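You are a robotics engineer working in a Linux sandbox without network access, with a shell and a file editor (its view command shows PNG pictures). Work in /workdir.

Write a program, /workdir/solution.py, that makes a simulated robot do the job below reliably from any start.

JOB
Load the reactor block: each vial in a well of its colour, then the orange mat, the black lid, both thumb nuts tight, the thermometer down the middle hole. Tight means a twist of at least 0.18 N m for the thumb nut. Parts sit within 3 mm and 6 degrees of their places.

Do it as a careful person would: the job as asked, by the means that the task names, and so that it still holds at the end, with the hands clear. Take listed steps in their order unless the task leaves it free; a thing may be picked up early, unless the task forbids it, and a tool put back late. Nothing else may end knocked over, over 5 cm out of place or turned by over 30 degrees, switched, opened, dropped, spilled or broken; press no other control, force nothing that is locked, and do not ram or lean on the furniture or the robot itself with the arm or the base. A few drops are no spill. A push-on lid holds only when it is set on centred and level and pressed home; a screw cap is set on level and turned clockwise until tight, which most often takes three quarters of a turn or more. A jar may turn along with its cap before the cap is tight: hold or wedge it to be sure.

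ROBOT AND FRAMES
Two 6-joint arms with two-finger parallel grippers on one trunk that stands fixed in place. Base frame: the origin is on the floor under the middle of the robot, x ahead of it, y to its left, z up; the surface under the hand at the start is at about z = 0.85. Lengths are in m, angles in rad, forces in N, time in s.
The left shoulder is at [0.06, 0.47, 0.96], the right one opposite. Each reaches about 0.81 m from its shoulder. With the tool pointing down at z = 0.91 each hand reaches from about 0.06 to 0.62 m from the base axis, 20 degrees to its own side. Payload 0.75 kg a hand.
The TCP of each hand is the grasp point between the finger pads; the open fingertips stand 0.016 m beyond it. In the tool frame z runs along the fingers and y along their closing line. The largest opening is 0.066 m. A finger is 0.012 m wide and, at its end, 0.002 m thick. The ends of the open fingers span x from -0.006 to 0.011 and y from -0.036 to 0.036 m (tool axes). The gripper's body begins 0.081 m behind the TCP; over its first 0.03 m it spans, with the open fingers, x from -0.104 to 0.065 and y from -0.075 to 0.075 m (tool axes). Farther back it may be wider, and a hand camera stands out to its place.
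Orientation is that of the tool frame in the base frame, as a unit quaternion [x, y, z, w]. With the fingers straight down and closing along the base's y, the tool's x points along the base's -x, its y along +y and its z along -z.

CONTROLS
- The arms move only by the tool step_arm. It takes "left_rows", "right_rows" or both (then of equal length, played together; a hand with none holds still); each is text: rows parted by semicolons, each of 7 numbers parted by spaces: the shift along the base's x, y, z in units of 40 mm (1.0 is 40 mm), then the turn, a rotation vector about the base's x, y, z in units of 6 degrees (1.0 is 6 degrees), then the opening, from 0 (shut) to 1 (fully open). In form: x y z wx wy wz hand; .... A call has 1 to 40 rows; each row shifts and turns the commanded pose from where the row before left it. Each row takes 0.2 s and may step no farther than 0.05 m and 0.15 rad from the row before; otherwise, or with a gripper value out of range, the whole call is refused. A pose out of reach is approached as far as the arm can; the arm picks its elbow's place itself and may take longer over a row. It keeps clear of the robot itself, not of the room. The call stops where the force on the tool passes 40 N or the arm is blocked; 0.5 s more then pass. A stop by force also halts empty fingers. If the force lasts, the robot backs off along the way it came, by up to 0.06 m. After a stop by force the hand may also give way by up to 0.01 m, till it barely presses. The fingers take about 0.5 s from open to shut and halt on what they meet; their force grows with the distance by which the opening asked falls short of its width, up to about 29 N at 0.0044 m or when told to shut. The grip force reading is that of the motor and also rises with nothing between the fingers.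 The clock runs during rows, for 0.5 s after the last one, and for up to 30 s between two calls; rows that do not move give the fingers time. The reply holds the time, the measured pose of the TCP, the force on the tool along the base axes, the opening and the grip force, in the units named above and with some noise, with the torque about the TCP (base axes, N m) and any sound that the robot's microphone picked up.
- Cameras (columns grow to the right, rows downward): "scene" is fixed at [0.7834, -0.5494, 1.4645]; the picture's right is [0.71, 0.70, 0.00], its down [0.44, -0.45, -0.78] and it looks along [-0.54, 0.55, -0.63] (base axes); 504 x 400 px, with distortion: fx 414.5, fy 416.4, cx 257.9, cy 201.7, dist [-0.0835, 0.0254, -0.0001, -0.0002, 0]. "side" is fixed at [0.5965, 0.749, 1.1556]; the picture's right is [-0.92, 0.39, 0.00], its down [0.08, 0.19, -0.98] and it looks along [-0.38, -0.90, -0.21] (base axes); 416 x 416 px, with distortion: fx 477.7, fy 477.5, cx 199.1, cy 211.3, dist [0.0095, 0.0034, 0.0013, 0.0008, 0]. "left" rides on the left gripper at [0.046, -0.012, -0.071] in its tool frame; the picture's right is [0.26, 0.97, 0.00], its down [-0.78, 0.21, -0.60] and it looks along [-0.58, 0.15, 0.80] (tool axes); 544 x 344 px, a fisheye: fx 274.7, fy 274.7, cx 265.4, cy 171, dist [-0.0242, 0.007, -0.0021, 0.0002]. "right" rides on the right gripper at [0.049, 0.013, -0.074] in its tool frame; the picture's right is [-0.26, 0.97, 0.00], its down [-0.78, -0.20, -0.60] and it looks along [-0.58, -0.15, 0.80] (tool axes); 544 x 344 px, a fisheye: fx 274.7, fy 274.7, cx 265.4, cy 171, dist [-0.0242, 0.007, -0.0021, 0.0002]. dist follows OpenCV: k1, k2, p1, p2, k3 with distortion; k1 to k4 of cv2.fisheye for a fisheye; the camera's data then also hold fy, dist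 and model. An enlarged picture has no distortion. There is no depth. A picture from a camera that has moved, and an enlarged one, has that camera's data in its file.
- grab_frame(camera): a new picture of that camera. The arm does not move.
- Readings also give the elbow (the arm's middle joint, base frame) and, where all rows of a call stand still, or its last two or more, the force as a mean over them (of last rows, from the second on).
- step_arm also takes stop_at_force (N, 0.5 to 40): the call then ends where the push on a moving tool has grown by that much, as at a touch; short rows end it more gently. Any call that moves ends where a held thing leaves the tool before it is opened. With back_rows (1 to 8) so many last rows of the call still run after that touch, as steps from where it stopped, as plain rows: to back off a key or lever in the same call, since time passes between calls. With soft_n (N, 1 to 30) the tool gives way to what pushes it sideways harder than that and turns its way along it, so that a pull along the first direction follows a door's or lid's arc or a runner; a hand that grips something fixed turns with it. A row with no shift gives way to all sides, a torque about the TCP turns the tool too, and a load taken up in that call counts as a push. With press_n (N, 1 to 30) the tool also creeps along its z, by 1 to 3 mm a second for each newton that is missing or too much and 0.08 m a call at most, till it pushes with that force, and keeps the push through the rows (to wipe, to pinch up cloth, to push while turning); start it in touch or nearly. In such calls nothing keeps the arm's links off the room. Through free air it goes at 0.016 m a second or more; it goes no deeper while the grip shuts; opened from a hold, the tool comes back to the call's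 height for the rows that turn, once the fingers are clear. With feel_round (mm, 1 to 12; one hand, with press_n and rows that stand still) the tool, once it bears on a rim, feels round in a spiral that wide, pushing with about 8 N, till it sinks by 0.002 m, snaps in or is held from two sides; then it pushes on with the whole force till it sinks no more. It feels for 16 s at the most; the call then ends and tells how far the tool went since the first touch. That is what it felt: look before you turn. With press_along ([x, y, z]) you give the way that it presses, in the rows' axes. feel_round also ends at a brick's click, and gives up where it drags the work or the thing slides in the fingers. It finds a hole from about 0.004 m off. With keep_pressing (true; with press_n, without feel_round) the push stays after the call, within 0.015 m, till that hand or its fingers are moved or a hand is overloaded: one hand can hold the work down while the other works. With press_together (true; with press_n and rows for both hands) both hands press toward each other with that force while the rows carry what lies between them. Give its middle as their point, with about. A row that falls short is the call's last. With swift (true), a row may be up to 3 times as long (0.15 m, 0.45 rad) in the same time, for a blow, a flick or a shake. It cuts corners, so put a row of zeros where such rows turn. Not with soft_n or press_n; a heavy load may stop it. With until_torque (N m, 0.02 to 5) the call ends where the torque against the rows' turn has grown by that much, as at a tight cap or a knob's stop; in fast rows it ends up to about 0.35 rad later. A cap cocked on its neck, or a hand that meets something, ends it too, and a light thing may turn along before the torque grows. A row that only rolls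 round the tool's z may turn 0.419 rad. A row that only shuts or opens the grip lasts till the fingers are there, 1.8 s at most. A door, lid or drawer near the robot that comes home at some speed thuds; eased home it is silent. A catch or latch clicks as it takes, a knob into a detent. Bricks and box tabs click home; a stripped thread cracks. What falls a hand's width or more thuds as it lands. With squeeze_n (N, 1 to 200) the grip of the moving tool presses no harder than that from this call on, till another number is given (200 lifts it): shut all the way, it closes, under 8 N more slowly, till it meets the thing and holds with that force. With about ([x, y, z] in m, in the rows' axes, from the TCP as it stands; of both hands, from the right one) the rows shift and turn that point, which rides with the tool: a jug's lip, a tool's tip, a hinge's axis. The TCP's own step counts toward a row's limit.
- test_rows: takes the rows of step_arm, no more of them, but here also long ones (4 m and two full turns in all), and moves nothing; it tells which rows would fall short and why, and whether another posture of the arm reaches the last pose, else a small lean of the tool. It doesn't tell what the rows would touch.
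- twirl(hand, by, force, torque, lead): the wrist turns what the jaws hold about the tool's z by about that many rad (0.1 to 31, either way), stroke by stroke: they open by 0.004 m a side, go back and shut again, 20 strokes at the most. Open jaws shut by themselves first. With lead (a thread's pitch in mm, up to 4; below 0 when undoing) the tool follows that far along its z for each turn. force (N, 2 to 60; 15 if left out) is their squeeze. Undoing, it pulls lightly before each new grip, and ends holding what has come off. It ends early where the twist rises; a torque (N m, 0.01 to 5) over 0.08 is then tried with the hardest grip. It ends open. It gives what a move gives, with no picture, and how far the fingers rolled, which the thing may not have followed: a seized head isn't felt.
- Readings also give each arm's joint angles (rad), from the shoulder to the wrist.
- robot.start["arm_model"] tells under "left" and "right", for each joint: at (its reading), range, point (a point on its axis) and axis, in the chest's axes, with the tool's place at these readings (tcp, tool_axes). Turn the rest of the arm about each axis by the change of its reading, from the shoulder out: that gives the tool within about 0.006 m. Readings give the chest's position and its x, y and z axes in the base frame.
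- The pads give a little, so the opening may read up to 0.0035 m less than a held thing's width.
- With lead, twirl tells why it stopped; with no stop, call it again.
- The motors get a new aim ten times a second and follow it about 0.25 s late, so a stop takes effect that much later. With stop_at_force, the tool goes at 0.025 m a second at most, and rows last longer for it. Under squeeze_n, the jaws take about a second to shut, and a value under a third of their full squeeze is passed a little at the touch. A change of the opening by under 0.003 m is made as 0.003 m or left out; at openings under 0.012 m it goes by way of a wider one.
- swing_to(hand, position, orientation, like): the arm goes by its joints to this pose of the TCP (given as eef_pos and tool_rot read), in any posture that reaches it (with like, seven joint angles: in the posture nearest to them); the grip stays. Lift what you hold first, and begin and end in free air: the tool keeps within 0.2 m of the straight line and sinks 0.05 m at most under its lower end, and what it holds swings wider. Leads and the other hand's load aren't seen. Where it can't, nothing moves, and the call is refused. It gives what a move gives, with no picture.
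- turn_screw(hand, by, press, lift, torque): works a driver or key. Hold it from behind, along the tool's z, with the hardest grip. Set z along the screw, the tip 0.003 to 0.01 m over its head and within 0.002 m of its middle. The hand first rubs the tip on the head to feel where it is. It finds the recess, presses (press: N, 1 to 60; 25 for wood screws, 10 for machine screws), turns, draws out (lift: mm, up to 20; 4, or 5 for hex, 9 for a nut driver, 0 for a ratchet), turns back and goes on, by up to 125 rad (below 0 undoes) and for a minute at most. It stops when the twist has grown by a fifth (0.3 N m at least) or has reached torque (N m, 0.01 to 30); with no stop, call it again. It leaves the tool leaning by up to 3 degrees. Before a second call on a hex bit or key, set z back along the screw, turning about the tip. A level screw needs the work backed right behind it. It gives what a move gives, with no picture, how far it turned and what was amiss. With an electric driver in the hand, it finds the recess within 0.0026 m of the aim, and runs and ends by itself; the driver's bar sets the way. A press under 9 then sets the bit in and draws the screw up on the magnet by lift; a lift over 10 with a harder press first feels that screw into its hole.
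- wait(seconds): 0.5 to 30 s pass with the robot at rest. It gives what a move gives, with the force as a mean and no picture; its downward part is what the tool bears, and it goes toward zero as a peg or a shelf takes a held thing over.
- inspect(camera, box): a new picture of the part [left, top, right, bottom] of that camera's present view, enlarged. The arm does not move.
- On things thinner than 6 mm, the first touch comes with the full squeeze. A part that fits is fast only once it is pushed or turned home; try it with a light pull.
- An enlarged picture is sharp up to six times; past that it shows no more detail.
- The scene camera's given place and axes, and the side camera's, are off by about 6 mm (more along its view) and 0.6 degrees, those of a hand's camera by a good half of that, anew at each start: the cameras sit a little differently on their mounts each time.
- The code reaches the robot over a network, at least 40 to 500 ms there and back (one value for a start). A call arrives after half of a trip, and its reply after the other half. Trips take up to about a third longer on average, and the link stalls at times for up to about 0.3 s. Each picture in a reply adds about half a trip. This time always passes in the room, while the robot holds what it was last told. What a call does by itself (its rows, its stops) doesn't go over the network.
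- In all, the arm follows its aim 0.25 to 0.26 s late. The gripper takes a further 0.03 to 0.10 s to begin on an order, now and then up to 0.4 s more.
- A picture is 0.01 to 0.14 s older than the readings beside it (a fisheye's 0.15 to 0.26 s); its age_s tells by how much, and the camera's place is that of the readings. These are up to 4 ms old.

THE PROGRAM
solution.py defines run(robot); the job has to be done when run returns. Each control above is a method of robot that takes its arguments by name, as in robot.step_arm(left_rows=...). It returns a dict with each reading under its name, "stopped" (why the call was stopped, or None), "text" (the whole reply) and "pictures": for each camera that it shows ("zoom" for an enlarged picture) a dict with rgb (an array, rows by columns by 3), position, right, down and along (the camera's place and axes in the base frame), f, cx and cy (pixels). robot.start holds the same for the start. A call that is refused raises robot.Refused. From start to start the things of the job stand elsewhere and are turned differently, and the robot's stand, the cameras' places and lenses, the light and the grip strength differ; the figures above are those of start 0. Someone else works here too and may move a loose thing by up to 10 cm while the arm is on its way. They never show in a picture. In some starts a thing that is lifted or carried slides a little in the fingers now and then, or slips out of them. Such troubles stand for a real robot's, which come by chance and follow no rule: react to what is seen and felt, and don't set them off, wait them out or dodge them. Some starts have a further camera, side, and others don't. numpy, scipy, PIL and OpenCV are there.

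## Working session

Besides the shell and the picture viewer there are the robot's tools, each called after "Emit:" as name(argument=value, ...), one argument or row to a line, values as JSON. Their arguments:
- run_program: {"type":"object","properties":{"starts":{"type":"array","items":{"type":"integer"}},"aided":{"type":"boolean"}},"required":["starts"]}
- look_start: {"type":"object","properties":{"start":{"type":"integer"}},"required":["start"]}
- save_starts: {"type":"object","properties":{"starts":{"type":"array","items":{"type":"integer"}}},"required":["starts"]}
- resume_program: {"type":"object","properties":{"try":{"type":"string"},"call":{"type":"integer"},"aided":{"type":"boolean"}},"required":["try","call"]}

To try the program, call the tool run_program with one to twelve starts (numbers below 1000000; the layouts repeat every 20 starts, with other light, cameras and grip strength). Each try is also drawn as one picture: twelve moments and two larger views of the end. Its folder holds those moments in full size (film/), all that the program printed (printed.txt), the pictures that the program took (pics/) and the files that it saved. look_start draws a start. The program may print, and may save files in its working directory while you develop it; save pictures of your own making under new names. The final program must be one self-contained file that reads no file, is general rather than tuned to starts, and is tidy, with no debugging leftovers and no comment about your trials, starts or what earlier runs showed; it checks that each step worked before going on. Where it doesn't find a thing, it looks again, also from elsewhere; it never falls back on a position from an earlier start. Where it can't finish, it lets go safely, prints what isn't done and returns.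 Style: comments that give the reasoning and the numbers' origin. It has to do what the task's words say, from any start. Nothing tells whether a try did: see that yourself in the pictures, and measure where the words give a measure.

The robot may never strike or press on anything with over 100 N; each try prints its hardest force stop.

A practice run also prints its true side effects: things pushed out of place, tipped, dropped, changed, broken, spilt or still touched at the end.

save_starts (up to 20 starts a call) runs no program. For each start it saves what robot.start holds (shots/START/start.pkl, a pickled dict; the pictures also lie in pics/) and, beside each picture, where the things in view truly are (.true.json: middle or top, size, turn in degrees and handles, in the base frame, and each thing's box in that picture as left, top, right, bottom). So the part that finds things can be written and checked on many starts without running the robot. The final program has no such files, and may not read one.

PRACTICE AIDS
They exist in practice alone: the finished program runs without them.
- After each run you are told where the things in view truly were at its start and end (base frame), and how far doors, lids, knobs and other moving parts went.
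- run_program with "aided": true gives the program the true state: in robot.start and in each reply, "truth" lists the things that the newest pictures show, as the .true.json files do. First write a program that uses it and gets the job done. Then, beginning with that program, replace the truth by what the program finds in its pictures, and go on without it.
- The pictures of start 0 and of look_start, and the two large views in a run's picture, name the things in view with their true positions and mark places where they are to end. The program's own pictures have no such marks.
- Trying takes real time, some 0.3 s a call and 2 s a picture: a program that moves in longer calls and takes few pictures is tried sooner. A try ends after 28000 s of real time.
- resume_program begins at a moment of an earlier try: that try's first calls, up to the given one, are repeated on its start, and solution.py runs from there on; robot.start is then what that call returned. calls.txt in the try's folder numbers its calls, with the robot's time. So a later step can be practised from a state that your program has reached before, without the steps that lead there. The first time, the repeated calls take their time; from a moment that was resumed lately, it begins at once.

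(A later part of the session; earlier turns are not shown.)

```bash
cd /workdir && sed '/CHECKPOINT p10/,$d' runs/023_start317/notes.txt | grep "route\| rim \|TROUBLE\|confirm" | awk '{ if ($3=="rim") printf "(%s|%s %s)", $5,$6,$7; else if ($3=="route") printf "\n%s", $0; else printf " %s %s", $3, $6 }' | cut -c1-260; echo; sed -n '/^3[6-9][0-9] /p;/^40[0-3] /p' runs/023_start317/notes.txt | cut -c1-130 | head -60
```

```text
294 514 route red vial left to goal cost 6.2 0.1 2.0 lean [9, 10](-2.0|-0.4 1.0) confirm 0.92
324 560 route green vial left to goal cost 7.4 0.6 2.8 lean [19, 20](10.4|0.8 -0.3)(10.6|3.1 -2.5)(11.0|1.7 -1.9)(12.2|3.8 -3.5)(1.5|-0.3 0.2)(-2.0|-0.4 0.6) TROUBLE vial
540 884 route red vial left to goal cost 9.4 0.9 4.5 lean [22, 20](9.5|6.1 -3.0)(12.3|4.0 -4.5)(12.8|4.0 -3.2)(12.5|2.5 -2.1)(12.6|1.3 -0.9)(12.8|3.1 -2.8) TROUBLE vial
766 1230 route blue vial left to goal cost 8.4 0.1 4.3 lean [8, 10](-2.5|-0.2 0.2)(-0.2|0.0 0.4)(1.3|-0.7 0.6)(0.3|-0.6 0.9)(-1.5|-0.0 0.2)(-0.3|0.2 0.4) TROUBLE vial
1077 1731 route yellow vial left to goal cost 6.6 0.6 2.0 lean [19, 20](0.6|-0.9 1.1) confirm 1.0
1113 1786 route blue vial left to goal cost 8.5 0.2 4.3 lean [9, 10](-0.5|-0.6 0.7) confirm 0.96
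1143 1835 route purple vial left to [ 0.381 -0.026  0.85 ] cost 10.2 0.5 0.7 lean [17, 20]
1170 1879 route purple vial right to goal cost 5.0 0.2 0.8 lean [10, 10](0.0|-0.6 -0.2) confirm 0.92
1207 1940 route blue vial left to goal cost 9.6 1.2 4.5 lean [27, 30](-1.2|0.3 -0.3) confirm 1.0
1241 2000 route purple vial left to goal cost 10.3 0.5 5.8 lean [18, 20](0.3|-0.1 0.4)(9.7|0.6 -0.3)(9.6|1.1 -2.0)(9.7|0.1 -5.7)(9.2|1.0 -3.3)(6.8|0.8 -2.6) TROUBLE vial
1451 2314 route purple vial left to goal cost 10.3 0.6 5.7 lean [19, 20](-2.1|-0.2 -0.3) confirm 0.96
1486 2369 route green vial left to goal cost 8.1 0.8 3.3 lean [22, 20](-2.9|0.4 -1.0) confirm 0.96
1526 2429 route yellow vial left to [0.381 0.034 0.85 ] cost 11.4 0.1 0.2 lean [8, 10]
1552 2469 route yellow vial right to goal cost 7.1 0.7 2.4 lean [20, 21](-0.1|-1.1 -0.4) confirm 1.0
1591 2528 route green vial left to [ 0.381 -0.076  0.85 ] cost 18.3 3.5 4.0 lean [40, 50]
1617 2578 route green vial right to goal cost 6.8 0.2 2.6 lean [9, 11](-3.6|-0.8 -1.0) confirm 1.0
1657 2645 route red vial left to [ 0.381 -0.026  0.85 ] cost 22.7 3.9 4.0 lean [42, 50]
1683 2699 route red vial right to goal cost 10.9 0.7 6.2 lean [21, 20](-1.2|-0.4 -0.8)(10.0|-0.2 0.8)(10.3|1.4 1.7) TROUBLE vial
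1839 2958 route red vial right to goal cost 10.7 0.5 6.2 lean [18, 20](-2.3|-0.8 -0.7) confirm 0.83

360 608   aim 0 [[1.1, 1.1]] 3.9 q3 1.04
361 610   aim 1 [[-0.6, -0.2]] 4.2 q3 1.04
362 612   aim 2 [[-0.7, -0.6]] 4.3 q3 1.04
363 614   aim 3 [[0.8, -0.7]] 3.6 q3 1.04
364 616   aim 4 [[1.1, -1.9]] 4.2 q3 1.04
365 617   aim 5 [[-1.4, 1.3]] 5.5 q3 1.04
366 619   aim 6 [[1.0, -0.2]] 5.1 q3 1.04
367 621   aim 7 [[-1.0, 1.1]] 5.7 q3 1.04
368 623   aim 8 [[-0.7, 0.2]] 5.6 q3 1.04
370 626   nudge 10.7 10.6
371 627 rim 1 10.6 3.1 -2.5 10.7 / -0.7 -0.7 0.1
375 630 load green vial 0.93 -2.5 0.4 0.3 / -2.3 -8.0 -1.0 pad [  7.9 -11.6  32.6] 0.93 0.55 0.45 0.4
377 631 block 0.99 0.2 0.2 -0.1 / -0.0 -0.0 -0.0
378 633   aim 0 [[-0.3, 1.6]] 8.8 q3 1.21
379 635   aim 1 [[0.9, -2.1]] 8.6 q3 1.2
380 637   aim 2 [[-0.7, -0.2]] 9.8 q3 1.2
381 639   aim 3 [[0.5, 0.5]] 9.7 q3 1.2
382 641   aim 4 [[-0.9, 0.4]] 10.5 q3 1.2
383 642   aim 5 [[0.5, 0.5]] 9.9 q3 1.2
385 646   nudge 10.7 11.0
386 647 rim 2 11.0 1.7 -1.9 11.1 / -0.1 -0.1 0.5
389 650 load green vial 0.65 4.5 0.0 -2.0 / 1.2 12.4 0.4 pad [ 7.1 -8.1 31.4] 0.64 0.65 0.31 0.46
391 651 block 1.0 0.3 -0.1 -0.1 / 0.0 -0.0 -0.0
392 653   aim 0 [[-1.9, -0.7]] 8.1 q3 0.87
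393 654   aim 1 [[-0.2, 1.1]] 7.6 q3 0.87
394 656   aim 2 [[-0.5, 0.1]] 7.1 q3 0.87
396 660   nudge 12.7 12.2
397 661 rim 3 12.2 3.8 -3.5 12.3 / -1.0 -0.6 0.2
401 664 load green vial 0.55 12.2 -1.8 -5.7 / 0.1 9.1 0.0 pad [  8.7 -14.7  25.5] 0.44 0.55 0.52 0.35
403 665 block 1.0 -0.2 0.0 0.1 / 0.0 -0.0 0.0
```

```bash
cd /workdir && sed -n '/^32[4-9] /p;/^3[3-5][0-9] /p' runs/023_start317/notes.txt | cut -c1-130 | head -40; sed -n '/^76[6-9] /p;/^7[7-9][0-9] /p;/^8[0-2][0-9] /p' runs/023_start317/notes.txt | grep -v " aim " | cut -c1-130 | head -30; sed -n '/^124[1-9] /p;/^12[5-9][0-9] /p' runs/023_start317/notes.txt | grep -v " aim " | cut -c1-130 | head -30
```

```text
324 560 confirm red vial 0.92 0.0 -0.2 0.5 / 0.2 -0.0 0.0
324 560 CHECKPOINT p1
324 560 route green vial left to goal cost 7.4 0.6 2.8 lean [19, 20]
328 565 check green vial 0.93 0.1 -0.3 -0.3 / 0.9 0.0 0.0
329 567   aim 0 [[1.7, -0.9], [1.7, -0.8]] 14.3 q3 1.22
330 569   aim 1 [[0.1, -1.3], [0.1, -1.2]] 16.2 q3 1.22
331 571   aim 2 [[0.1, 1.8], [0.1, 1.9]] 15.4 q3 1.22
332 573   aim 3 [[0.3, 0.1], [0.3, -0.1]] 16.4 q3 1.22
334 577 grip green vial 0.014 17.7 0.0 0.2 -0.1 / -0.2 -0.4 -0.3
338 581 load green vial 1.0 1.0 0.5 -2.0 / -0.1 0.4 -0.0 pad [-0.3  0.2 34.7]
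346 593 load green vial 0.77 7.5 -3.0 0.9 / 0.7 1.4 0.3 pad [ 2.2 -6.4 33.3]
348 594 block 1.0 -0.4 0.2 -0.5 / -0.1 -0.0 -0.0
349 596   aim 0 [[0.4, 0.3]] 4.6 q3 1.01
350 597   aim 1 [[0.1, 0.8]] 5.7 q3 1.0
351 599   aim 2 [[0.3, 0.2]] 3.5 q3 1.01
353 603   nudge 10.8 10.4
354 603 rim 0 10.4 0.8 -0.3 13.3 / 0.0 -0.3 -0.1
357 606 load green vial 0.93 2.1 -4.1 0.6 / -0.9 -1.0 -0.3 pad [ 6.9 -9.1 33.1]
359 607 block 1.0 -0.3 -0.1 0.1 / -0.1 -0.0 0.0
766 1230 close thumb nut 0.79 -1 [0.48  0.094 0.857]
766 1230 route blue vial left to goal cost 8.4 0.1 4.3 lean [8, 10]
770 1237 check blue vial 1.0 -0.0 1.3 -0.1 / 2.1 -0.1 -0.0
774 1245   nudge 1.8 -3.6
775 1247 grip blue vial 0.0144 19.5 0.0 -1.1 -3.7 / -0.4 0.4 -0.1
778 1249 load blue vial 1.0 0.8 0.1 0.6 / 0.4 1.5 -0.1 pad [ 0.3 -1.5 33.9]
783 1258 load blue vial 0.97 0.1 0.2 0.0 / -0.3 0.1 0.1 pad [ 0.3 -1.4 34. ]
785 1259 block 0.99 0.7 0.4 -0.0 / 0.3 -0.0 0.2
789 1266   nudge 4.7 -2.5
789 1266 rim 0 -2.5 -0.2 0.2 -2.5 / 1.3 0.3 -0.1
791 1270   nudge 2.0 1.5
791 1270   slide 8 1.5 0.5 -0.2 1.5 / -0.3 -0.1 -0.5
793 1273   nudge 7.0 6.5
794 1274   slide 0 6.5 1.9 -0.6 6.5 / -0.1 -0.6 -0.7
797 1277 load blue vial 1.0 0.7 0.1 0.2 / -0.0 1.2 0.0 pad [ 0.4 -1.5 34.3]
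801 1279 block 0.99 -0.2 0.1 -0.2 / 0.2 -0.0 0.1
807 1290 rim 1 -0.2 0.0 0.4 -0.2 / 0.3 0.3 -0.1
809 1293   nudge 2.0 1.9
809 1293   slide 10 1.9 0.4 -0.4 1.9 / -0.1 -0.1 -0.2
811 1297   nudge 7.7 7.5
812 1298   slide 0 7.5 2.3 -0.5 8.0 / -0.3 -0.5 -0.3
815 1301 load blue vial 0.97 2.8 0.3 -0.9 / -0.6 4.1 0.2 pad [ 0.4 -1.  34. ]
817 1302 block 0.99 -0.1 0.1 0.1 / 0.1 -0.0 0.1
821 1309   nudge 3.9 1.3
821 1309 rim 2 1.3 -0.7 0.6 1.3 / 0.3 0.6 0.3
822 1310   slide 14 1.5 -0.4 -0.5 1.5 / 0.3 -0.3 -0.2
824 1314   nudge 6.7 6.7
825 1314   slide 7 6.7 1.4 -1.7 6.6 / -0.4 -0.7 -0.4
828 1317 load blue vial 1.0 2.0 0.9 -0.7 / -1.5 3.2 0.5 pad [ 0.4 -0.8 34. ]
1241 2000 confirm blue vial 1.0 0.1 0.2 0.1 / -0.1 0.3 0.0
1241 2000 CHECKPOINT p5
1241 2000 route purple vial left to goal cost 10.3 0.5 5.8 lean [18, 20]
1246 2011 check purple vial 1.0 -0.4 -0.8 0.6 / -1.8 1.2 -0.0
1249 2017 grip purple vial 0.0136 17.6 0.9 0.5 1.3 / 0.1 -0.0 -0.0
1252 2020 load purple vial 0.96 -0.2 -0.4 -0.1 / 0.6 -0.1 0.2 pad [ 0.8  0.3 38.2]
1260 2031 load purple vial 0.64 -0.1 -0.1 0.1 / 0.1 0.1 0.1 pad [ 0.7  0.2 38.4] 0.0 0.44 0.52 0.41
1262 2032 block 1.0 -1.1 0.2 -0.4 / 0.0 0.0 -0.1
1268 2042   nudge 5.6 0.3
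1268 2042 rim 0 0.3 -0.1 0.4 0.3 / 0.2 0.3 -0.1
1270 2045   nudge 3.4 -2.4
1270 2045   slide 10 -2.4 0.5 -0.3 -2.4 / 0.1 0.3 0.0
1272 2049   nudge 2.3 3.3
1273 2049   slide 0 3.3 0.3 0.4 3.1 / -0.4 -0.3 -0.1
1280 2056 load purple vial 0.76 6.0 -5.0 1.7 / 1.4 0.3 0.5 pad [ 2.1  7.3 38.1]
1283 2058 block 0.96 0.1 -0.1 -0.1 / -0.0 0.0 -0.0
1292 2074   nudge 9.7 9.7
1293 2075 rim 1 9.7 0.6 -0.3 9.9 / -0.5 0.2 0.2
1297 2078 load purple vial 1.0 3.3 -3.7 1.1 / -0.6 -1.2 -0.3 pad [ 2.2 13.2 37.9]
1299 2079 block 0.9 -0.1 0.2 0.0 / 0.0 0.0 0.0
```

```bash
cd /workdir && for d in runs/023*; do echo -n "${d: -3} "; grep "route\| rim \|slide\|TROUBLE" $d/notes.txt | awk '{ if ($3=="rim") printf "%s", ($5>2.5?"X":"."); else if ($3=="slide") {if ($5>3) printf "j"} else if ($3=="route") printf " %s%s", substr($4,1,1), substr($5,1,1); else printf "!" }'; echo; done; sed -n '/^7[3-9][0-9] /p;/^8[01][0-9] /p' runs/023_start312/notes.txt | grep -v "nudge" | cut -c1-130 | grep -B1 -v " aim " | grep -v "^--" | head -50
```

```text
301  rv. yv. bv. pv pv. bv bv. rv. yv yv. gv gv. gv gv. pv pv. om. blXXXX.j. tn. tn! tn tn.! tl!!!!.
302  rv. yv! yv. gv. pv. gv. pv. bv bv. rv rv. yv yv. bv bv. om. blXXX. tn. tn tn. tl!!!!.!
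304  pv. rv. gv. bv. gv gv. yv yv. rv rv. bv bv. pv pv. yv yv. tn om. bl. tn. tnXX. tr!!!!!
305  yv.j.j.j.j.j. yv. rv. pv. pv. rv rv. gv gv. bv bv. gv gv. bv bv. om. bl. tn tn tn tn. tn. tr!!!!!
307  bv. pv! pv! pv! pv! pv. yv. rv. bv. gv gv. gv gv. rv rv. yv yv. pv pv. om. bl! bl.jX. tn tn. tn tn. tl!!!!!
309  pv. bv. bv. yv. gv gv. rv rv. rv rv. gv gv. yv yv. pv pv. om. bl. tn tn. tn tn. tr!!!!!
312  rv. bv. rv. gv. pv pv. yv yv. gv gv. bv bv. pv pv. yv yv. om. bl. tnXXXXXX! tn. tn. tr!!!!!
313  rv. gv. pv. yv. bv bv. yv yv. pv. gv gv. rv rv. bv. omXX.j. bl. tn. tn tn tn. tl.
316  pv. yv. yv. pv. bv. gv gv. rv rv. gv gv. rv rv. bv bv. om. bl. tn! tn! tn tn. tn tn. tr!!!!!
317  rv. gvXXXX.j.j! rvXXXXXX! bv.j.j.j.j.j.j! yv. bv. pv pv. bv. pv.jXXXXX! pv. gv. yv yv. gv gv. rv rv.jXX! rv. om! om! om. bl.j. tnX! tn. tn tn tn. tl!.
318  rv. bv. bv. pv pv. yv yv. yv yv. rv rv. gv gv. gv gv. pv pv. om. bl.j. tn. tn.!!!!
319  bv. pv. bv. yv. gv gv. gv. yv yv. rv rv. rv rv. pv pv. om. bl. tn tn! tn tn. tn. tl.
737 1316   aim 7 [[-0.1, -0.6]] 6.1 q3 1.74
740 1321 rim 0 6.5 1.2 1.5 6.4 / 0.6 0.3 -0.1
744 1325 load thumb nut 0.73 -0.1 -0.4 -0.2 / 1.3 -0.9 0.3 pad [-0.4 -1.4  8.5]
746 1326 mark 1.0 0.2 -0.2 0.0 / -0.0 -0.0 0.0
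748 1331   aim 1 [[0.1, -0.0]] 6.6 q3 1.77
751 1335 rim 1 6.5 -0.6 0.7 6.6 / -0.1 0.3 -0.1
755 1340 load thumb nut 0.74 -0.1 -0.3 -0.0 / 1.0 -0.1 0.3 pad [-0.3 -1.5  8.6]
757 1341 mark 1.0 -0.1 -0.0 0.0 / -0.0 -0.0 0.0
764 1355   aim 6 [[-0.3, 0.2]] 6.7 q3 1.78
767 1360 rim 2 6.5 2.4 2.6 6.8 / 0.6 -0.0 -0.4
771 1364 load thumb nut 0.76 -0.1 -0.1 0.1 / 0.4 -0.2 0.1 pad [-0.3 -1.5  8.7]
774 1366 mark 0.97 -0.1 0.1 0.0 / -0.0 -0.0 0.0
777 1372   aim 2 [[-0.3, 0.2]] 7.8 q3 1.79
780 1377 rim 3 6.4 1.7 1.5 6.6 / 0.0 0.2 -0.0
785 1383 load thumb nut 0.79 -0.1 -0.5 -0.1 / 1.8 -0.6 0.5 pad [-0.1 -1.7  8.8]
788 1385 mark 1.0 0.4 0.3 0.0 / -0.0 -0.0 0.0
796 1401   aim 7 [[0.2, 0.4]] 7.0 q3 1.82
799 1406 rim 4 6.2 0.7 1.3 6.6 / 0.8 0.1 -0.1
803 1410 load thumb nut 0.74 -0.1 0.4 0.3 / -1.3 -0.1 -0.5 pad [-0.2 -1.5  8.9]
805 1411 mark 1.0 0.2 -0.5 -0.0 / -0.0 -0.0 0.0
808 1417   aim 2 [[0.4, -0.4]] 4.9 q3 1.81
811 1422 rim 5 5.9 1.0 2.8 6.1 / 0.0 -0.4 0.4
812 1424 TROUBLE the thumb nut doesn't go in
```

```bash
cd /workdir; ls; wc -l src/* dev/*.py
```

```text
dev
pics
runs
shots
solution.py
src
start0
v
   395 src/p1_arm.py
   259 src/p2_vision.py
   158 src/p3_calibrate.py
   238 src/p4_things.py
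   254 src/p5_find.py
    87 src/p6_plan.py
   134 src/p7_handle.py
   294 src/p8_job.py
    17 dev/a1.py
    18 dev/a2.py
    20 dev/a3.py
    46 dev/a4.py
    15 dev/a5.py
    11 dev/a6.py
    12 dev/a7.py
    21 dev/a8.py
    16 dev/a9.py
    10 dev/b1.py
    44 dev/b2.py
    14 dev/b3.py
    13 dev/b4.py
    17 dev/b5.py
    21 dev/b6.py
    37 dev/b7.py
    11 dev/b8.py
    32 dev/base.py
     5 dev/c1.py
    14 dev/c2.py
     8 dev/c3.py
    41 dev/c4.py
    28 dev/c5.py
    12 dev/c6.py
    31 dev/c7.py
     6 dev/c8.py
     7 dev/c9.py
    15 dev/d1.py
    14 dev/d2.py
    13 dev/d3.py
    16 dev/d4.py
    10 dev/d5.py
    13 dev/d6.py
    79 dev/dry.py
    26 dev/e1.py
    55 dev/e2.py
    52 dev/e3.py
    22 dev/e4.py
    16 dev/e5.py
    39 dev/e6.py
    22 dev/e7.py
    26 dev/e8.py
    20 dev/e9.py
    30 dev/f1.py
    13 dev/f2.py
    14 dev/f3.py
     7 dev/f4.py
    18 dev/f5.py
    14 dev/f6.py
     5 dev/f7.py
    20 dev/fake.py
     6 dev/g1.py
     7 dev/g2.py
    17 dev/g3.py
    17 dev/g4.py
     6 dev/h0.py
    13 dev/h1.py
    14 dev/h2.py
     8 dev/h3.py
    28 dev/h4.py
    15 dev/h5.py
    20 dev/h6.py
    19 dev/h7.py
    17 dev/h8.py
    19 dev/i1.py
    15 dev/i2.py
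    12 dev/i3.py
     7 dev/i4.py
    11 dev/j1.py
    14 dev/j2.py
   116 dev/lib.py
    13 dev/mkres.py
    15 dev/mont.py
    11 dev/montage.py
    21 dev/plot.py
    39 dev/replay.py
    54 dev/tail.py
    11 dev/tm.py
     6 dev/truth.py
    66 dev/vis0.py
  3522 total
```

```bash
cd /workdir; cat src/p1_arm.py
```

```text
"""Loads the reactor block: vials, mat, lid, thumb nuts, thermometer."""
import copy
import itertools

import cv2
import numpy as np
from scipy import ndimage
from scipy.optimize import least_squares

MM = 0.001
DEG = np.pi / 180
X, Y, Z = np.eye(3)


class Trouble(Exception):
    """A step did not work out; the message says what was seen or felt."""


# ---------------------------------------------------------------- poses (4 x 4 matrices)

def pose(at=(0, 0, 0), turn=(0, 0, 0)):
    T = np.eye(4)
    T[:3, :3] = cv2.Rodrigues(np.array(turn, float))[0]
    T[:3, 3] = at
    return T


def turns(axis, angles):
    """A pose for each angle, turned that far about the unit axis."""
    K, angles = np.zeros((4, 4)), np.asarray(angles, float)[..., None, None]
    K[:3, :3] = np.cross(np.eye(3), axis)
    return np.eye(4) + np.sin(angles) * K + (1 - np.cos(angles)) * (K @ K)


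def inverse(T):
    return np.linalg.inv(T)


def carry(T, points):
    return np.asarray(points) @ T[:3, :3].T + T[:3, 3]


def shifted(T, by):
    return pose(by) @ T


def unit(v):
    return v / np.maximum(np.linalg.norm(v, axis=-1, keepdims=True), 1e-12)


def norm(v):
    return np.linalg.norm(v, axis=-1)


def turn_between(A, B):
    """The rotation vector, in base axes, that takes pose A's axes to B's."""
    return cv2.Rodrigues(B[:3, :3] @ A[:3, :3].T)[0].ravel()


def between(A, B, share):
    T = pose(turn=share * turn_between(A, B)) @ A
    T[:3, 3] = A[:3, 3] + share * (B[:3, 3] - A[:3, 3])
    return T


def tool_pose(at, heading, lean=0.0, roll=0.0):
    """Fingers down, the camera looking toward `heading`; `lean` swings the tips that way."""
    return pose(at, heading * Z) @ pose(turn=roll * X) @ pose(turn=(np.pi - lean) * Y)


def from_quaternion(at, q):
    sine = norm(np.array(q[:3]))
    return pose(at, 2 * np.arctan2(sine, q[3]) * unit(np.array(q[:3])))


# ---------------------------------------------------------------- the arm

# Links as robot.start["arm_model"] gives them: upper arm with a 60 mm crank, forearm, hand.
AXES = (Z, Y, Y, Z, Y, Z)
LINKS = ((0, 0, 0), (0.0595, 0, 0.3), (0, 0, 0.2), (0, 0, 0.1), (0, 0, 0.105), (0, 0, 0.0947))
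HAND_LENGTH = 0.1997
# Its joint ranges less a margin; the elbow also keeps 20 degrees off the stretched pose.
JOINT_LOW = np.array([-2.9, -1.7, 0.5, -2.6, 0.25, -2.95])
JOINT_HIGH = np.array([2.9, 1.17, 2.9, 2.6, 2.13, 2.95])
# Rough link masses (kg) and their places: they only shape the sag, whose size is calibrated.
MASSES = ((0, (0, 0, 0)), (0.8, (0.03, 0, 0.15)), (0.35, (0, 0, 0.1)), (0.4, (0, 0, 0.05)),
          (0.15, (0, 0, 0.1)), (0.6, (-0.02, 0, 0.005)))
# Expected size of the arm's errors: 6 joint zeros (rad), sag of joints 2 to 5 (rad per N m),
# the stand's shift and tilt, the camera's shift and turn on its mount.
ERROR_SIZE = np.r_[[2 * DEG] * 6, 0.2 * DEG, 0.3 * DEG, 0.5 * DEG, 0.5 * DEG,
                   [2 * MM] * 3, [0.4 * DEG] * 2, [6 * MM] * 3, [0.4 * DEG] * 3]
FULL_OPENING = 66 * MM
TIP = 16 * MM  # the fingertips, beyond the TCP
PAD = np.array([3 * MM, 0, TIP - 2 * MM])  # the fingers slope inward, so they pinch here, with their tips
BENCH = 0.85
SAFE_HEIGHT = 0.96  # 2 cm over the tallest part, the thermometer in its tube


def finger_points(opening):
    """Points over each finger, in tool axes. They were measured in side views: the rows give
    a height over the tip, x of the back and front, y of the inner and outer face."""
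    cuts = MM * np.array([[0, -1.7, 8.3, 0, 1.6], [45, -18, 17, 4.5, 22.4], [62, -27, 28, 6.2, 28], [72, -25, 25, 7.2, 28]])
    up = np.arange(0, 73, 4) * MM
    back, front, inner, outer = (np.interp(up, cuts[:, 0], column) for column in cuts[:, 1:].T)
    finger = np.concatenate([np.c_[x, opening / 2 + y, TIP - up] for x in np.linspace(back, front, 4) for y in (inner, outer)])
    return np.array([finger, finger * [1, -1, 1]])


def hand_points(opening):
    """The fingers and the underside of the gripper's body: the rail with the camera, and the nose."""
    rail, nose = np.mgrid[-31:66:8, -78:79:13, -72:-71], np.mgrid[-104:-31:12, -52:53:13, -81:-80]
    return np.vstack([*finger_points(opening), MM * rail.reshape(3, -1).T, MM * nose.reshape(3, -1).T])


class Arm:
    """One arm. Poses are true ones: the readings corrected by the calibrated errors."""

    def __init__(self, robot, side):
        start = robot.start
        self.robot, self.side = robot, side
        self.shoulder = np.add(start["arm_model"][side]["point"][1], start["chest position"])
        self.errors = np.zeros(len(ERROR_SIZE))
        self.reply = start
        self.mount = inverse(self.read_pose()) @ camera_pose(start["pictures"][side])
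        self.bench_colour = bench_colour(start["pictures"][side]["rgb"])
        self.first_picture = Picture(self, start["pictures"][side])
        self.q = self.solve(self.read_pose())
        self.aim = self.solve(tool_pose(start[side + "_eef_pos"], 0))
        self.opening = FULL_OPENING
        self.load = self.held = self.origin = None  # what it holds, its pose in the tool's axes, where it was
        self.keep_off = []  # obstacles that stand above SAFE_HEIGHT

    def read(self, name):
        return np.array(self.reply[f"{self.side}_{name}"])

    def read_pose(self):
        return from_quaternion(self.read("eef_pos"), self.read("tool_rot"))

    def chain(self, q):
        """The frame of each joint, then the tool's."""
        frames, T = [], pose(self.shoulder)
        for axis, angle, link in zip(AXES, q, LINKS):
            T = T @ pose(turn=axis * angle)
            frames.append(T)
            T = T @ pose(link)
        return frames + [T]

    def solve(self, T):
        """Joint angles, elbow up, for poses of the ideal arm; NaN where it is too far."""
        d = T[..., :3, 3] - HAND_LENGTH * T[..., :3, 2] - self.shoulder
        upper, fore, span = np.hypot(0.0595, 0.3), 0.3, norm(d)
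        span = np.where((span < upper + fore) & (span > 0.05), span, np.nan)
        line = np.arctan2(norm(d[..., :2]), d[..., 2])
        q1 = np.arctan2(d[..., 1], d[..., 0])
        q2 = line - np.arccos((upper**2 + span**2 - fore**2) / (2 * upper * span)) - np.arctan2(0.0595, 0.3)
        pitch = line + np.arccos((fore**2 + span**2 - upper**2) / (2 * fore * span))
        W = turns(Y, -pitch) @ turns(Z, -q1) @ T
        return np.stack([q1, q2, pitch - q2, np.arctan2(W[..., 1, 2], W[..., 0, 2]),
                         np.arccos(np.clip(W[..., 2, 2], -1, 1)), np.arctan2(W[..., 2, 1], -W[..., 2, 0])], -1)

    def torques(self, q):
        """What the links' weight puts on each joint, N m."""
        frames = np.array(self.chain(q)[:6])
        mass = np.array([m for m, _ in MASSES])
        moment = mass[:, None] * [carry(F, c) for F, (_, c) in zip(frames, MASSES)]
        lever = np.cumsum(moment[::-1], 0)[::-1] - np.cumsum(mass[::-1])[::-1, None] * frames[:, :3, 3]
        axes = np.einsum("kij,kj->ki", frames[:, :3, :3], AXES)
        return 9.81 * (lever[:, 0] * axes[:, 1] - lever[:, 1] * axes[:, 0])

    def sag(self, q, errors):
        """True minus read joint angles: wrong zeros, and flex under load."""
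        return errors[:6] + np.r_[0, errors[6:10], 0] * self.torques(q)

    def dead_band(self, q):
        """Half the change of command that friction swallows when a joint reverses (rad, measured)."""
        return 0.003 + 0.0015 * abs(self.torques(q))

    def stand(self, errors):
        return pose(self.shoulder + errors[10:13], [*errors[13:15], 0]) @ pose(-self.shoulder)

    def tool_at(self, q, errors=None):
        errors = self.errors if errors is None else errors
        return self.stand(errors) @ self.chain(q + self.sag(q, errors))[-1]

    def camera_in_tool(self, errors=None):
        errors = self.errors if errors is None else errors
        return shifted(self.mount, errors[15:18]) @ pose(turn=errors[18:21])

    @property
    def tool(self):
        return self.tool_at(self.q)

    def joints_for(self, T):
        """The joint readings at which the tool truly has pose T."""
        true = self.solve(inverse(self.stand(self.errors)) @ T)
        if np.isnan(true).any():
            return true
        return true - self.sag(true - self.errors[:6], self.errors)

    def room(self, T):
        """How far (rad) the joints stay within their ranges at these poses; below 0 if they don't."""
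        q = self.solve(inverse(self.stand(self.errors)) @ T) - self.errors[:6]
        margins = np.minimum(q - JOINT_LOW, JOINT_HIGH - q) * [1, 1, 0.6, 1, 1, 1]  # a straight elbow wobbles
        return np.nan_to_num(margins.min(-1), nan=-1)

    def bearing(self, point):
        return np.arctan2(point[1] - self.shoulder[1], point[0] - self.shoulder[0])

    # ---- moving

    def send(self, aims, **options):
        """Commands a list of joint angles, one to a row, and reads where the arm has got to."""
        poses = [self.chain(q)[-1] for q in [self.aim, *aims]]
        rows, longest = [], 2.94 if options.get("swift") else 0.98  # a row may take 0.05 m and 0.15 rad, or thrice that
        for A, B in zip(poses, poses[1:]):
            step, turn = B[:3, 3] - A[:3, 3], turn_between(A, B)
            parts = int(max(norm(step) / 0.05, norm(turn) / 0.15) / longest) + 1
            row = [*step / parts / 0.04, *turn / parts / (6 * DEG), self.opening / FULL_OPENING]
            rows += [" ".join(f"{v:.5f}" for v in row)] * parts
        for first in range(0, len(rows), 40):
            self.reply = self.robot.step_arm(**{self.side + "_rows": ";".join(rows[first:first + 40])}, **options)
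            if self.reply["stopped"]:
                self.take_up()
                if "stop_at_force" in options or "until_torque" in options:
                    return
                raise Trouble(f"the {self.side} arm stopped: {self.reply['stopped']}")
        self.aim, self.q = aims[-1], self.solve(self.read_pose())

    def take_up(self):
        """After a move that the robot ended by itself, the command is taken to lie where it stands."""
        q = self.solve(self.read_pose())
        self.aim, self.q = self.aim + q - self.q, q

    def follow(self, path, **options):
        """Moves through joint angles. Each joint's command leads by its dead band, and ends
        in the middle of that band, where the joint does not creep."""
        bias, band = self.aim - self.q, self.dead_band(path[-1])
        aims, lead, last = [], np.zeros(6), self.q
        for q in path:
            moves = abs(q - last) > 0.6e-3
            lead = np.where(moves, np.sign(q - last) * band, lead)
            last = np.where(moves, q, last)
            aims.append(last + bias + lead)
        self.send(aims + [aims[-1]] * 2 + [last + bias], **options)

    def rest(self):
        """Waits till the joints stand still; near full stretch they go on for seconds."""
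        for _ in range(8):
            before = self.q
            self.send([self.aim])
            if abs(self.q - before).max() < 1.5e-3:
                break

    def straight(self, T, step):
        """The joint angles along the tool's straight way to T, `step` apart."""
        A = self.tool
        rows = int(max(norm(T[:3, 3] - A[:3, 3]) / step, norm(turn_between(A, T)) / 0.12)) + 1
        path = [self.joints_for(between(A, T, k / rows)) for k in range(1, rows + 1)]
        if np.isnan(path).any():
            raise Trouble("a place is out of reach")
        return path

    def line(self, T, step=25 * MM):
        self.follow(self.straight(T, step))

    def lowest(self, T):
        """The height of the lowest point of the fingers and their load at pose T."""
        points = finger_points(self.opening).reshape(-1, 3)
        if self.load:
            points = np.vstack([points, carry(self.held, self.load.hull)])
        return carry(T, points)[:, 2].min()

    def over(self, T):
        """T raised to a safe height, with the tips swung outward if the arm is too short for that."""
        at = T[:3, 3]
        for lean in np.arange(0, 50, 4) * DEG:
            high = pose(at, lean * np.cross(unit((at - self.shoulder) * [1, 1, 0]), Z)) @ shifted(T, -at)
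            high = shifted(high, max(SAFE_HEIGHT - self.lowest(high), 0) * Z)
            if self.room(high) > 0:
                return high
        raise Trouble("a place is out of reach")

    def swing(self, T):
        """Goes to T over everything on the bench: up, across by the joints (which never leaves
        their ranges), and down."""
        if self.lowest(self.tool) < SAFE_HEIGHT - 5 * MM:
            self.line(self.over(self.tool))
        high = self.over(T)
        goal = self.joints_for(high)
        rows = int(max(abs(goal - self.q) / [0.07, 0.07, 0.09, 0.12, 0.12, 0.13])) + 1
        path = np.linspace(self.q, goal, rows + 1)[1:]
        for q in path:  # where that way sags, the shoulder lifts; where it bulges toward tall things, the hand draws back
            tool = self.tool_at(q)
            q[1] -= max(SAFE_HEIGHT - self.lowest(tool), 0) / norm((tool[:3, 3] - self.shoulder)[:2])
            while self.keep_off and gap(carry(tool := self.tool_at(q), hand_points(self.opening)), self.keep_off).min() < 12 * MM:
                if self.room(tool := shifted(tool, -4 * MM * X)) < -0.1:
                    break
                q[:] = self.joints_for(tool)
        self.follow(path)
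        if high[2, 3] > T[2, 3] + MM:
            self.line(T)

    def sunk(self, points, height):
        """The joint angles at which the shoulder alone has brought points of the tool to a height."""
        q = self.q.copy()
        for _ in range(2):
            here = carry(self.tool_at(q), points).mean(0)
            q[1] += (here[2] - height) / norm((here - self.shoulder)[:2])
        return q

    def level(self, points):
        return carry(self.tool, points)[:, 2].mean()

    def sink(self, points, height, path=None):
        """Brings points of the tool down to a height: along a path, or else by the shoulder alone,
        which keeps the aim best (to 0.3 mm). The joints are soft, about 1 N a millimetre, so what is
        in the way just leaves the tool short, even after a further nudge. Gives by how much."""
        def by_shoulder(to):
            q = self.sunk(points, to)
            return np.linspace(self.q, q, int(abs(q[1] - self.q[1]) / 0.008) + 2)[1:]

        bias = self.aim - self.q
        self.follow(by_shoulder(height) if path is None else path)
        while (before := self.level(points)) > height + 1.5 * MM:
            self.follow(by_shoulder(max(height, before - 4 * MM)))
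            note("  nudge", round((before - height) * 1e3, 1), round((self.level(points) - height) * 1e3, 1))  # DEV
            if self.level(points) > before - MM:
                break
        short = self.level(points) - height
        if short > 2.5 * MM:  # stop pressing
            self.send([self.q + bias])
        return short

    def slide_down(self, T, points):
        """Goes straight down to T, a centimetre at a time. False if something holds the tool up."""
        way = self.level(points) - carry(T, points)[:, 2].mean()
        for height in np.linspace(way, 0, int(abs(way) / (10 * MM)) + 2)[1:]:
            stage = shifted(T, height * Z)
            short = self.sink(points, carry(stage, points)[:, 2].mean(), self.straight(stage, 4 * MM))
            note("  slide", round(height * 1e3), round(short * 1e3, 1), change(stage, self.tool))  # DEV
            if short > 3 * MM:
                return False
        return True

    def take_aim(self, T, points, hover, within):
        """Goes to `hover` over pose T, to where the shoulder alone will bring points of the tool
        to their places in that pose. Each order lands about 0.6 mm off, and the big joints stick
        too much for small steps. So the wrist swings out and back, always from the same side,
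        till it is on aim."""
        goal = carry(T, points)
        height, wrist = goal[:, 2].mean(), np.eye(6)[3:]
        over = self.joints_for(T)
        over[1] -= hover / norm((goal.mean(0) - self.shoulder)[:2])
        self.line(self.tool_at(over), 12 * MM)
        for attempt in range(12):
            q = self.sunk(points, height)
            here = carry(self.tool_at(q), points)
            miss = (goal - here)[:, :2]
            note("  aim", attempt, (miss * 1e3).round(1).tolist(), round((carry(self.tool, points)[:, 2].mean() - height) * 1e3, 1), "q3", self.q[2].round(2))  # DEV
            if norm(miss).max() < within * (1 + attempt / 8):
                return
            if norm(miss).max() > 3.5 * MM or abs(self.q - over)[3:].max() > 0.04:
                self.line(self.tool_at(over))
                continue
            slope = np.array([(carry(self.tool_at(q + 1e-3 * joint), points) - here)[:, :2].ravel() for joint in wrist]).T / 1e-3
            step = np.linalg.solve(slope.T @ slope + 1e-4 * np.eye(3), slope.T @ miss.ravel())
            back = self.q + (0.7 if attempt else 1) * step @ wrist  # part of a later miss is chance
            self.follow([back + 0.008 * wrist.sum(0)] * 2 + [back])

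    def grip(self, opening, rows=2, **options):
        self.opening = opening
        self.send([self.aim] * rows, **options)

    def grips(self, thing):
        return abs(self.read("gripper_width") + 1.5 * MM - thing.width) < 3.5 * MM  # the pads give up to 3.5 mm

    def look(self, points=None):
        """A picture from the hand's camera: all its view, or enlarged to these points."""
        self.rest()
        if points is None:
            return Picture(self, self.robot.grab_frame(camera=self.side)["pictures"][self.side])
        size = np.array(self.first_picture.open.shape[::-1])
        uv = self.first_picture.project(points, self.tool @ self.camera_in_tool()).clip(0, size)
        half = np.clip(np.ptp(uv, axis=0).max() / 2 + 15, 45, size.min() / 2)
        middle = np.clip((uv.min(0) + uv.max(0)) / 2, half, size - half)
        box = [int(v) for v in (*middle - half, *middle + half)]
        return Picture(self, self.robot.inspect(camera=self.side, box=box)["pictures"]["zoom"])


def camera_pose(shot):
    T = np.eye(4)
    T[:3] = np.c_[shot["right"], shot["down"], shot["along"], shot["position"]]
    U, _, V = np.linalg.svd(T[:3, :3])
    T[:3, :3] = U @ V
    return T
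```

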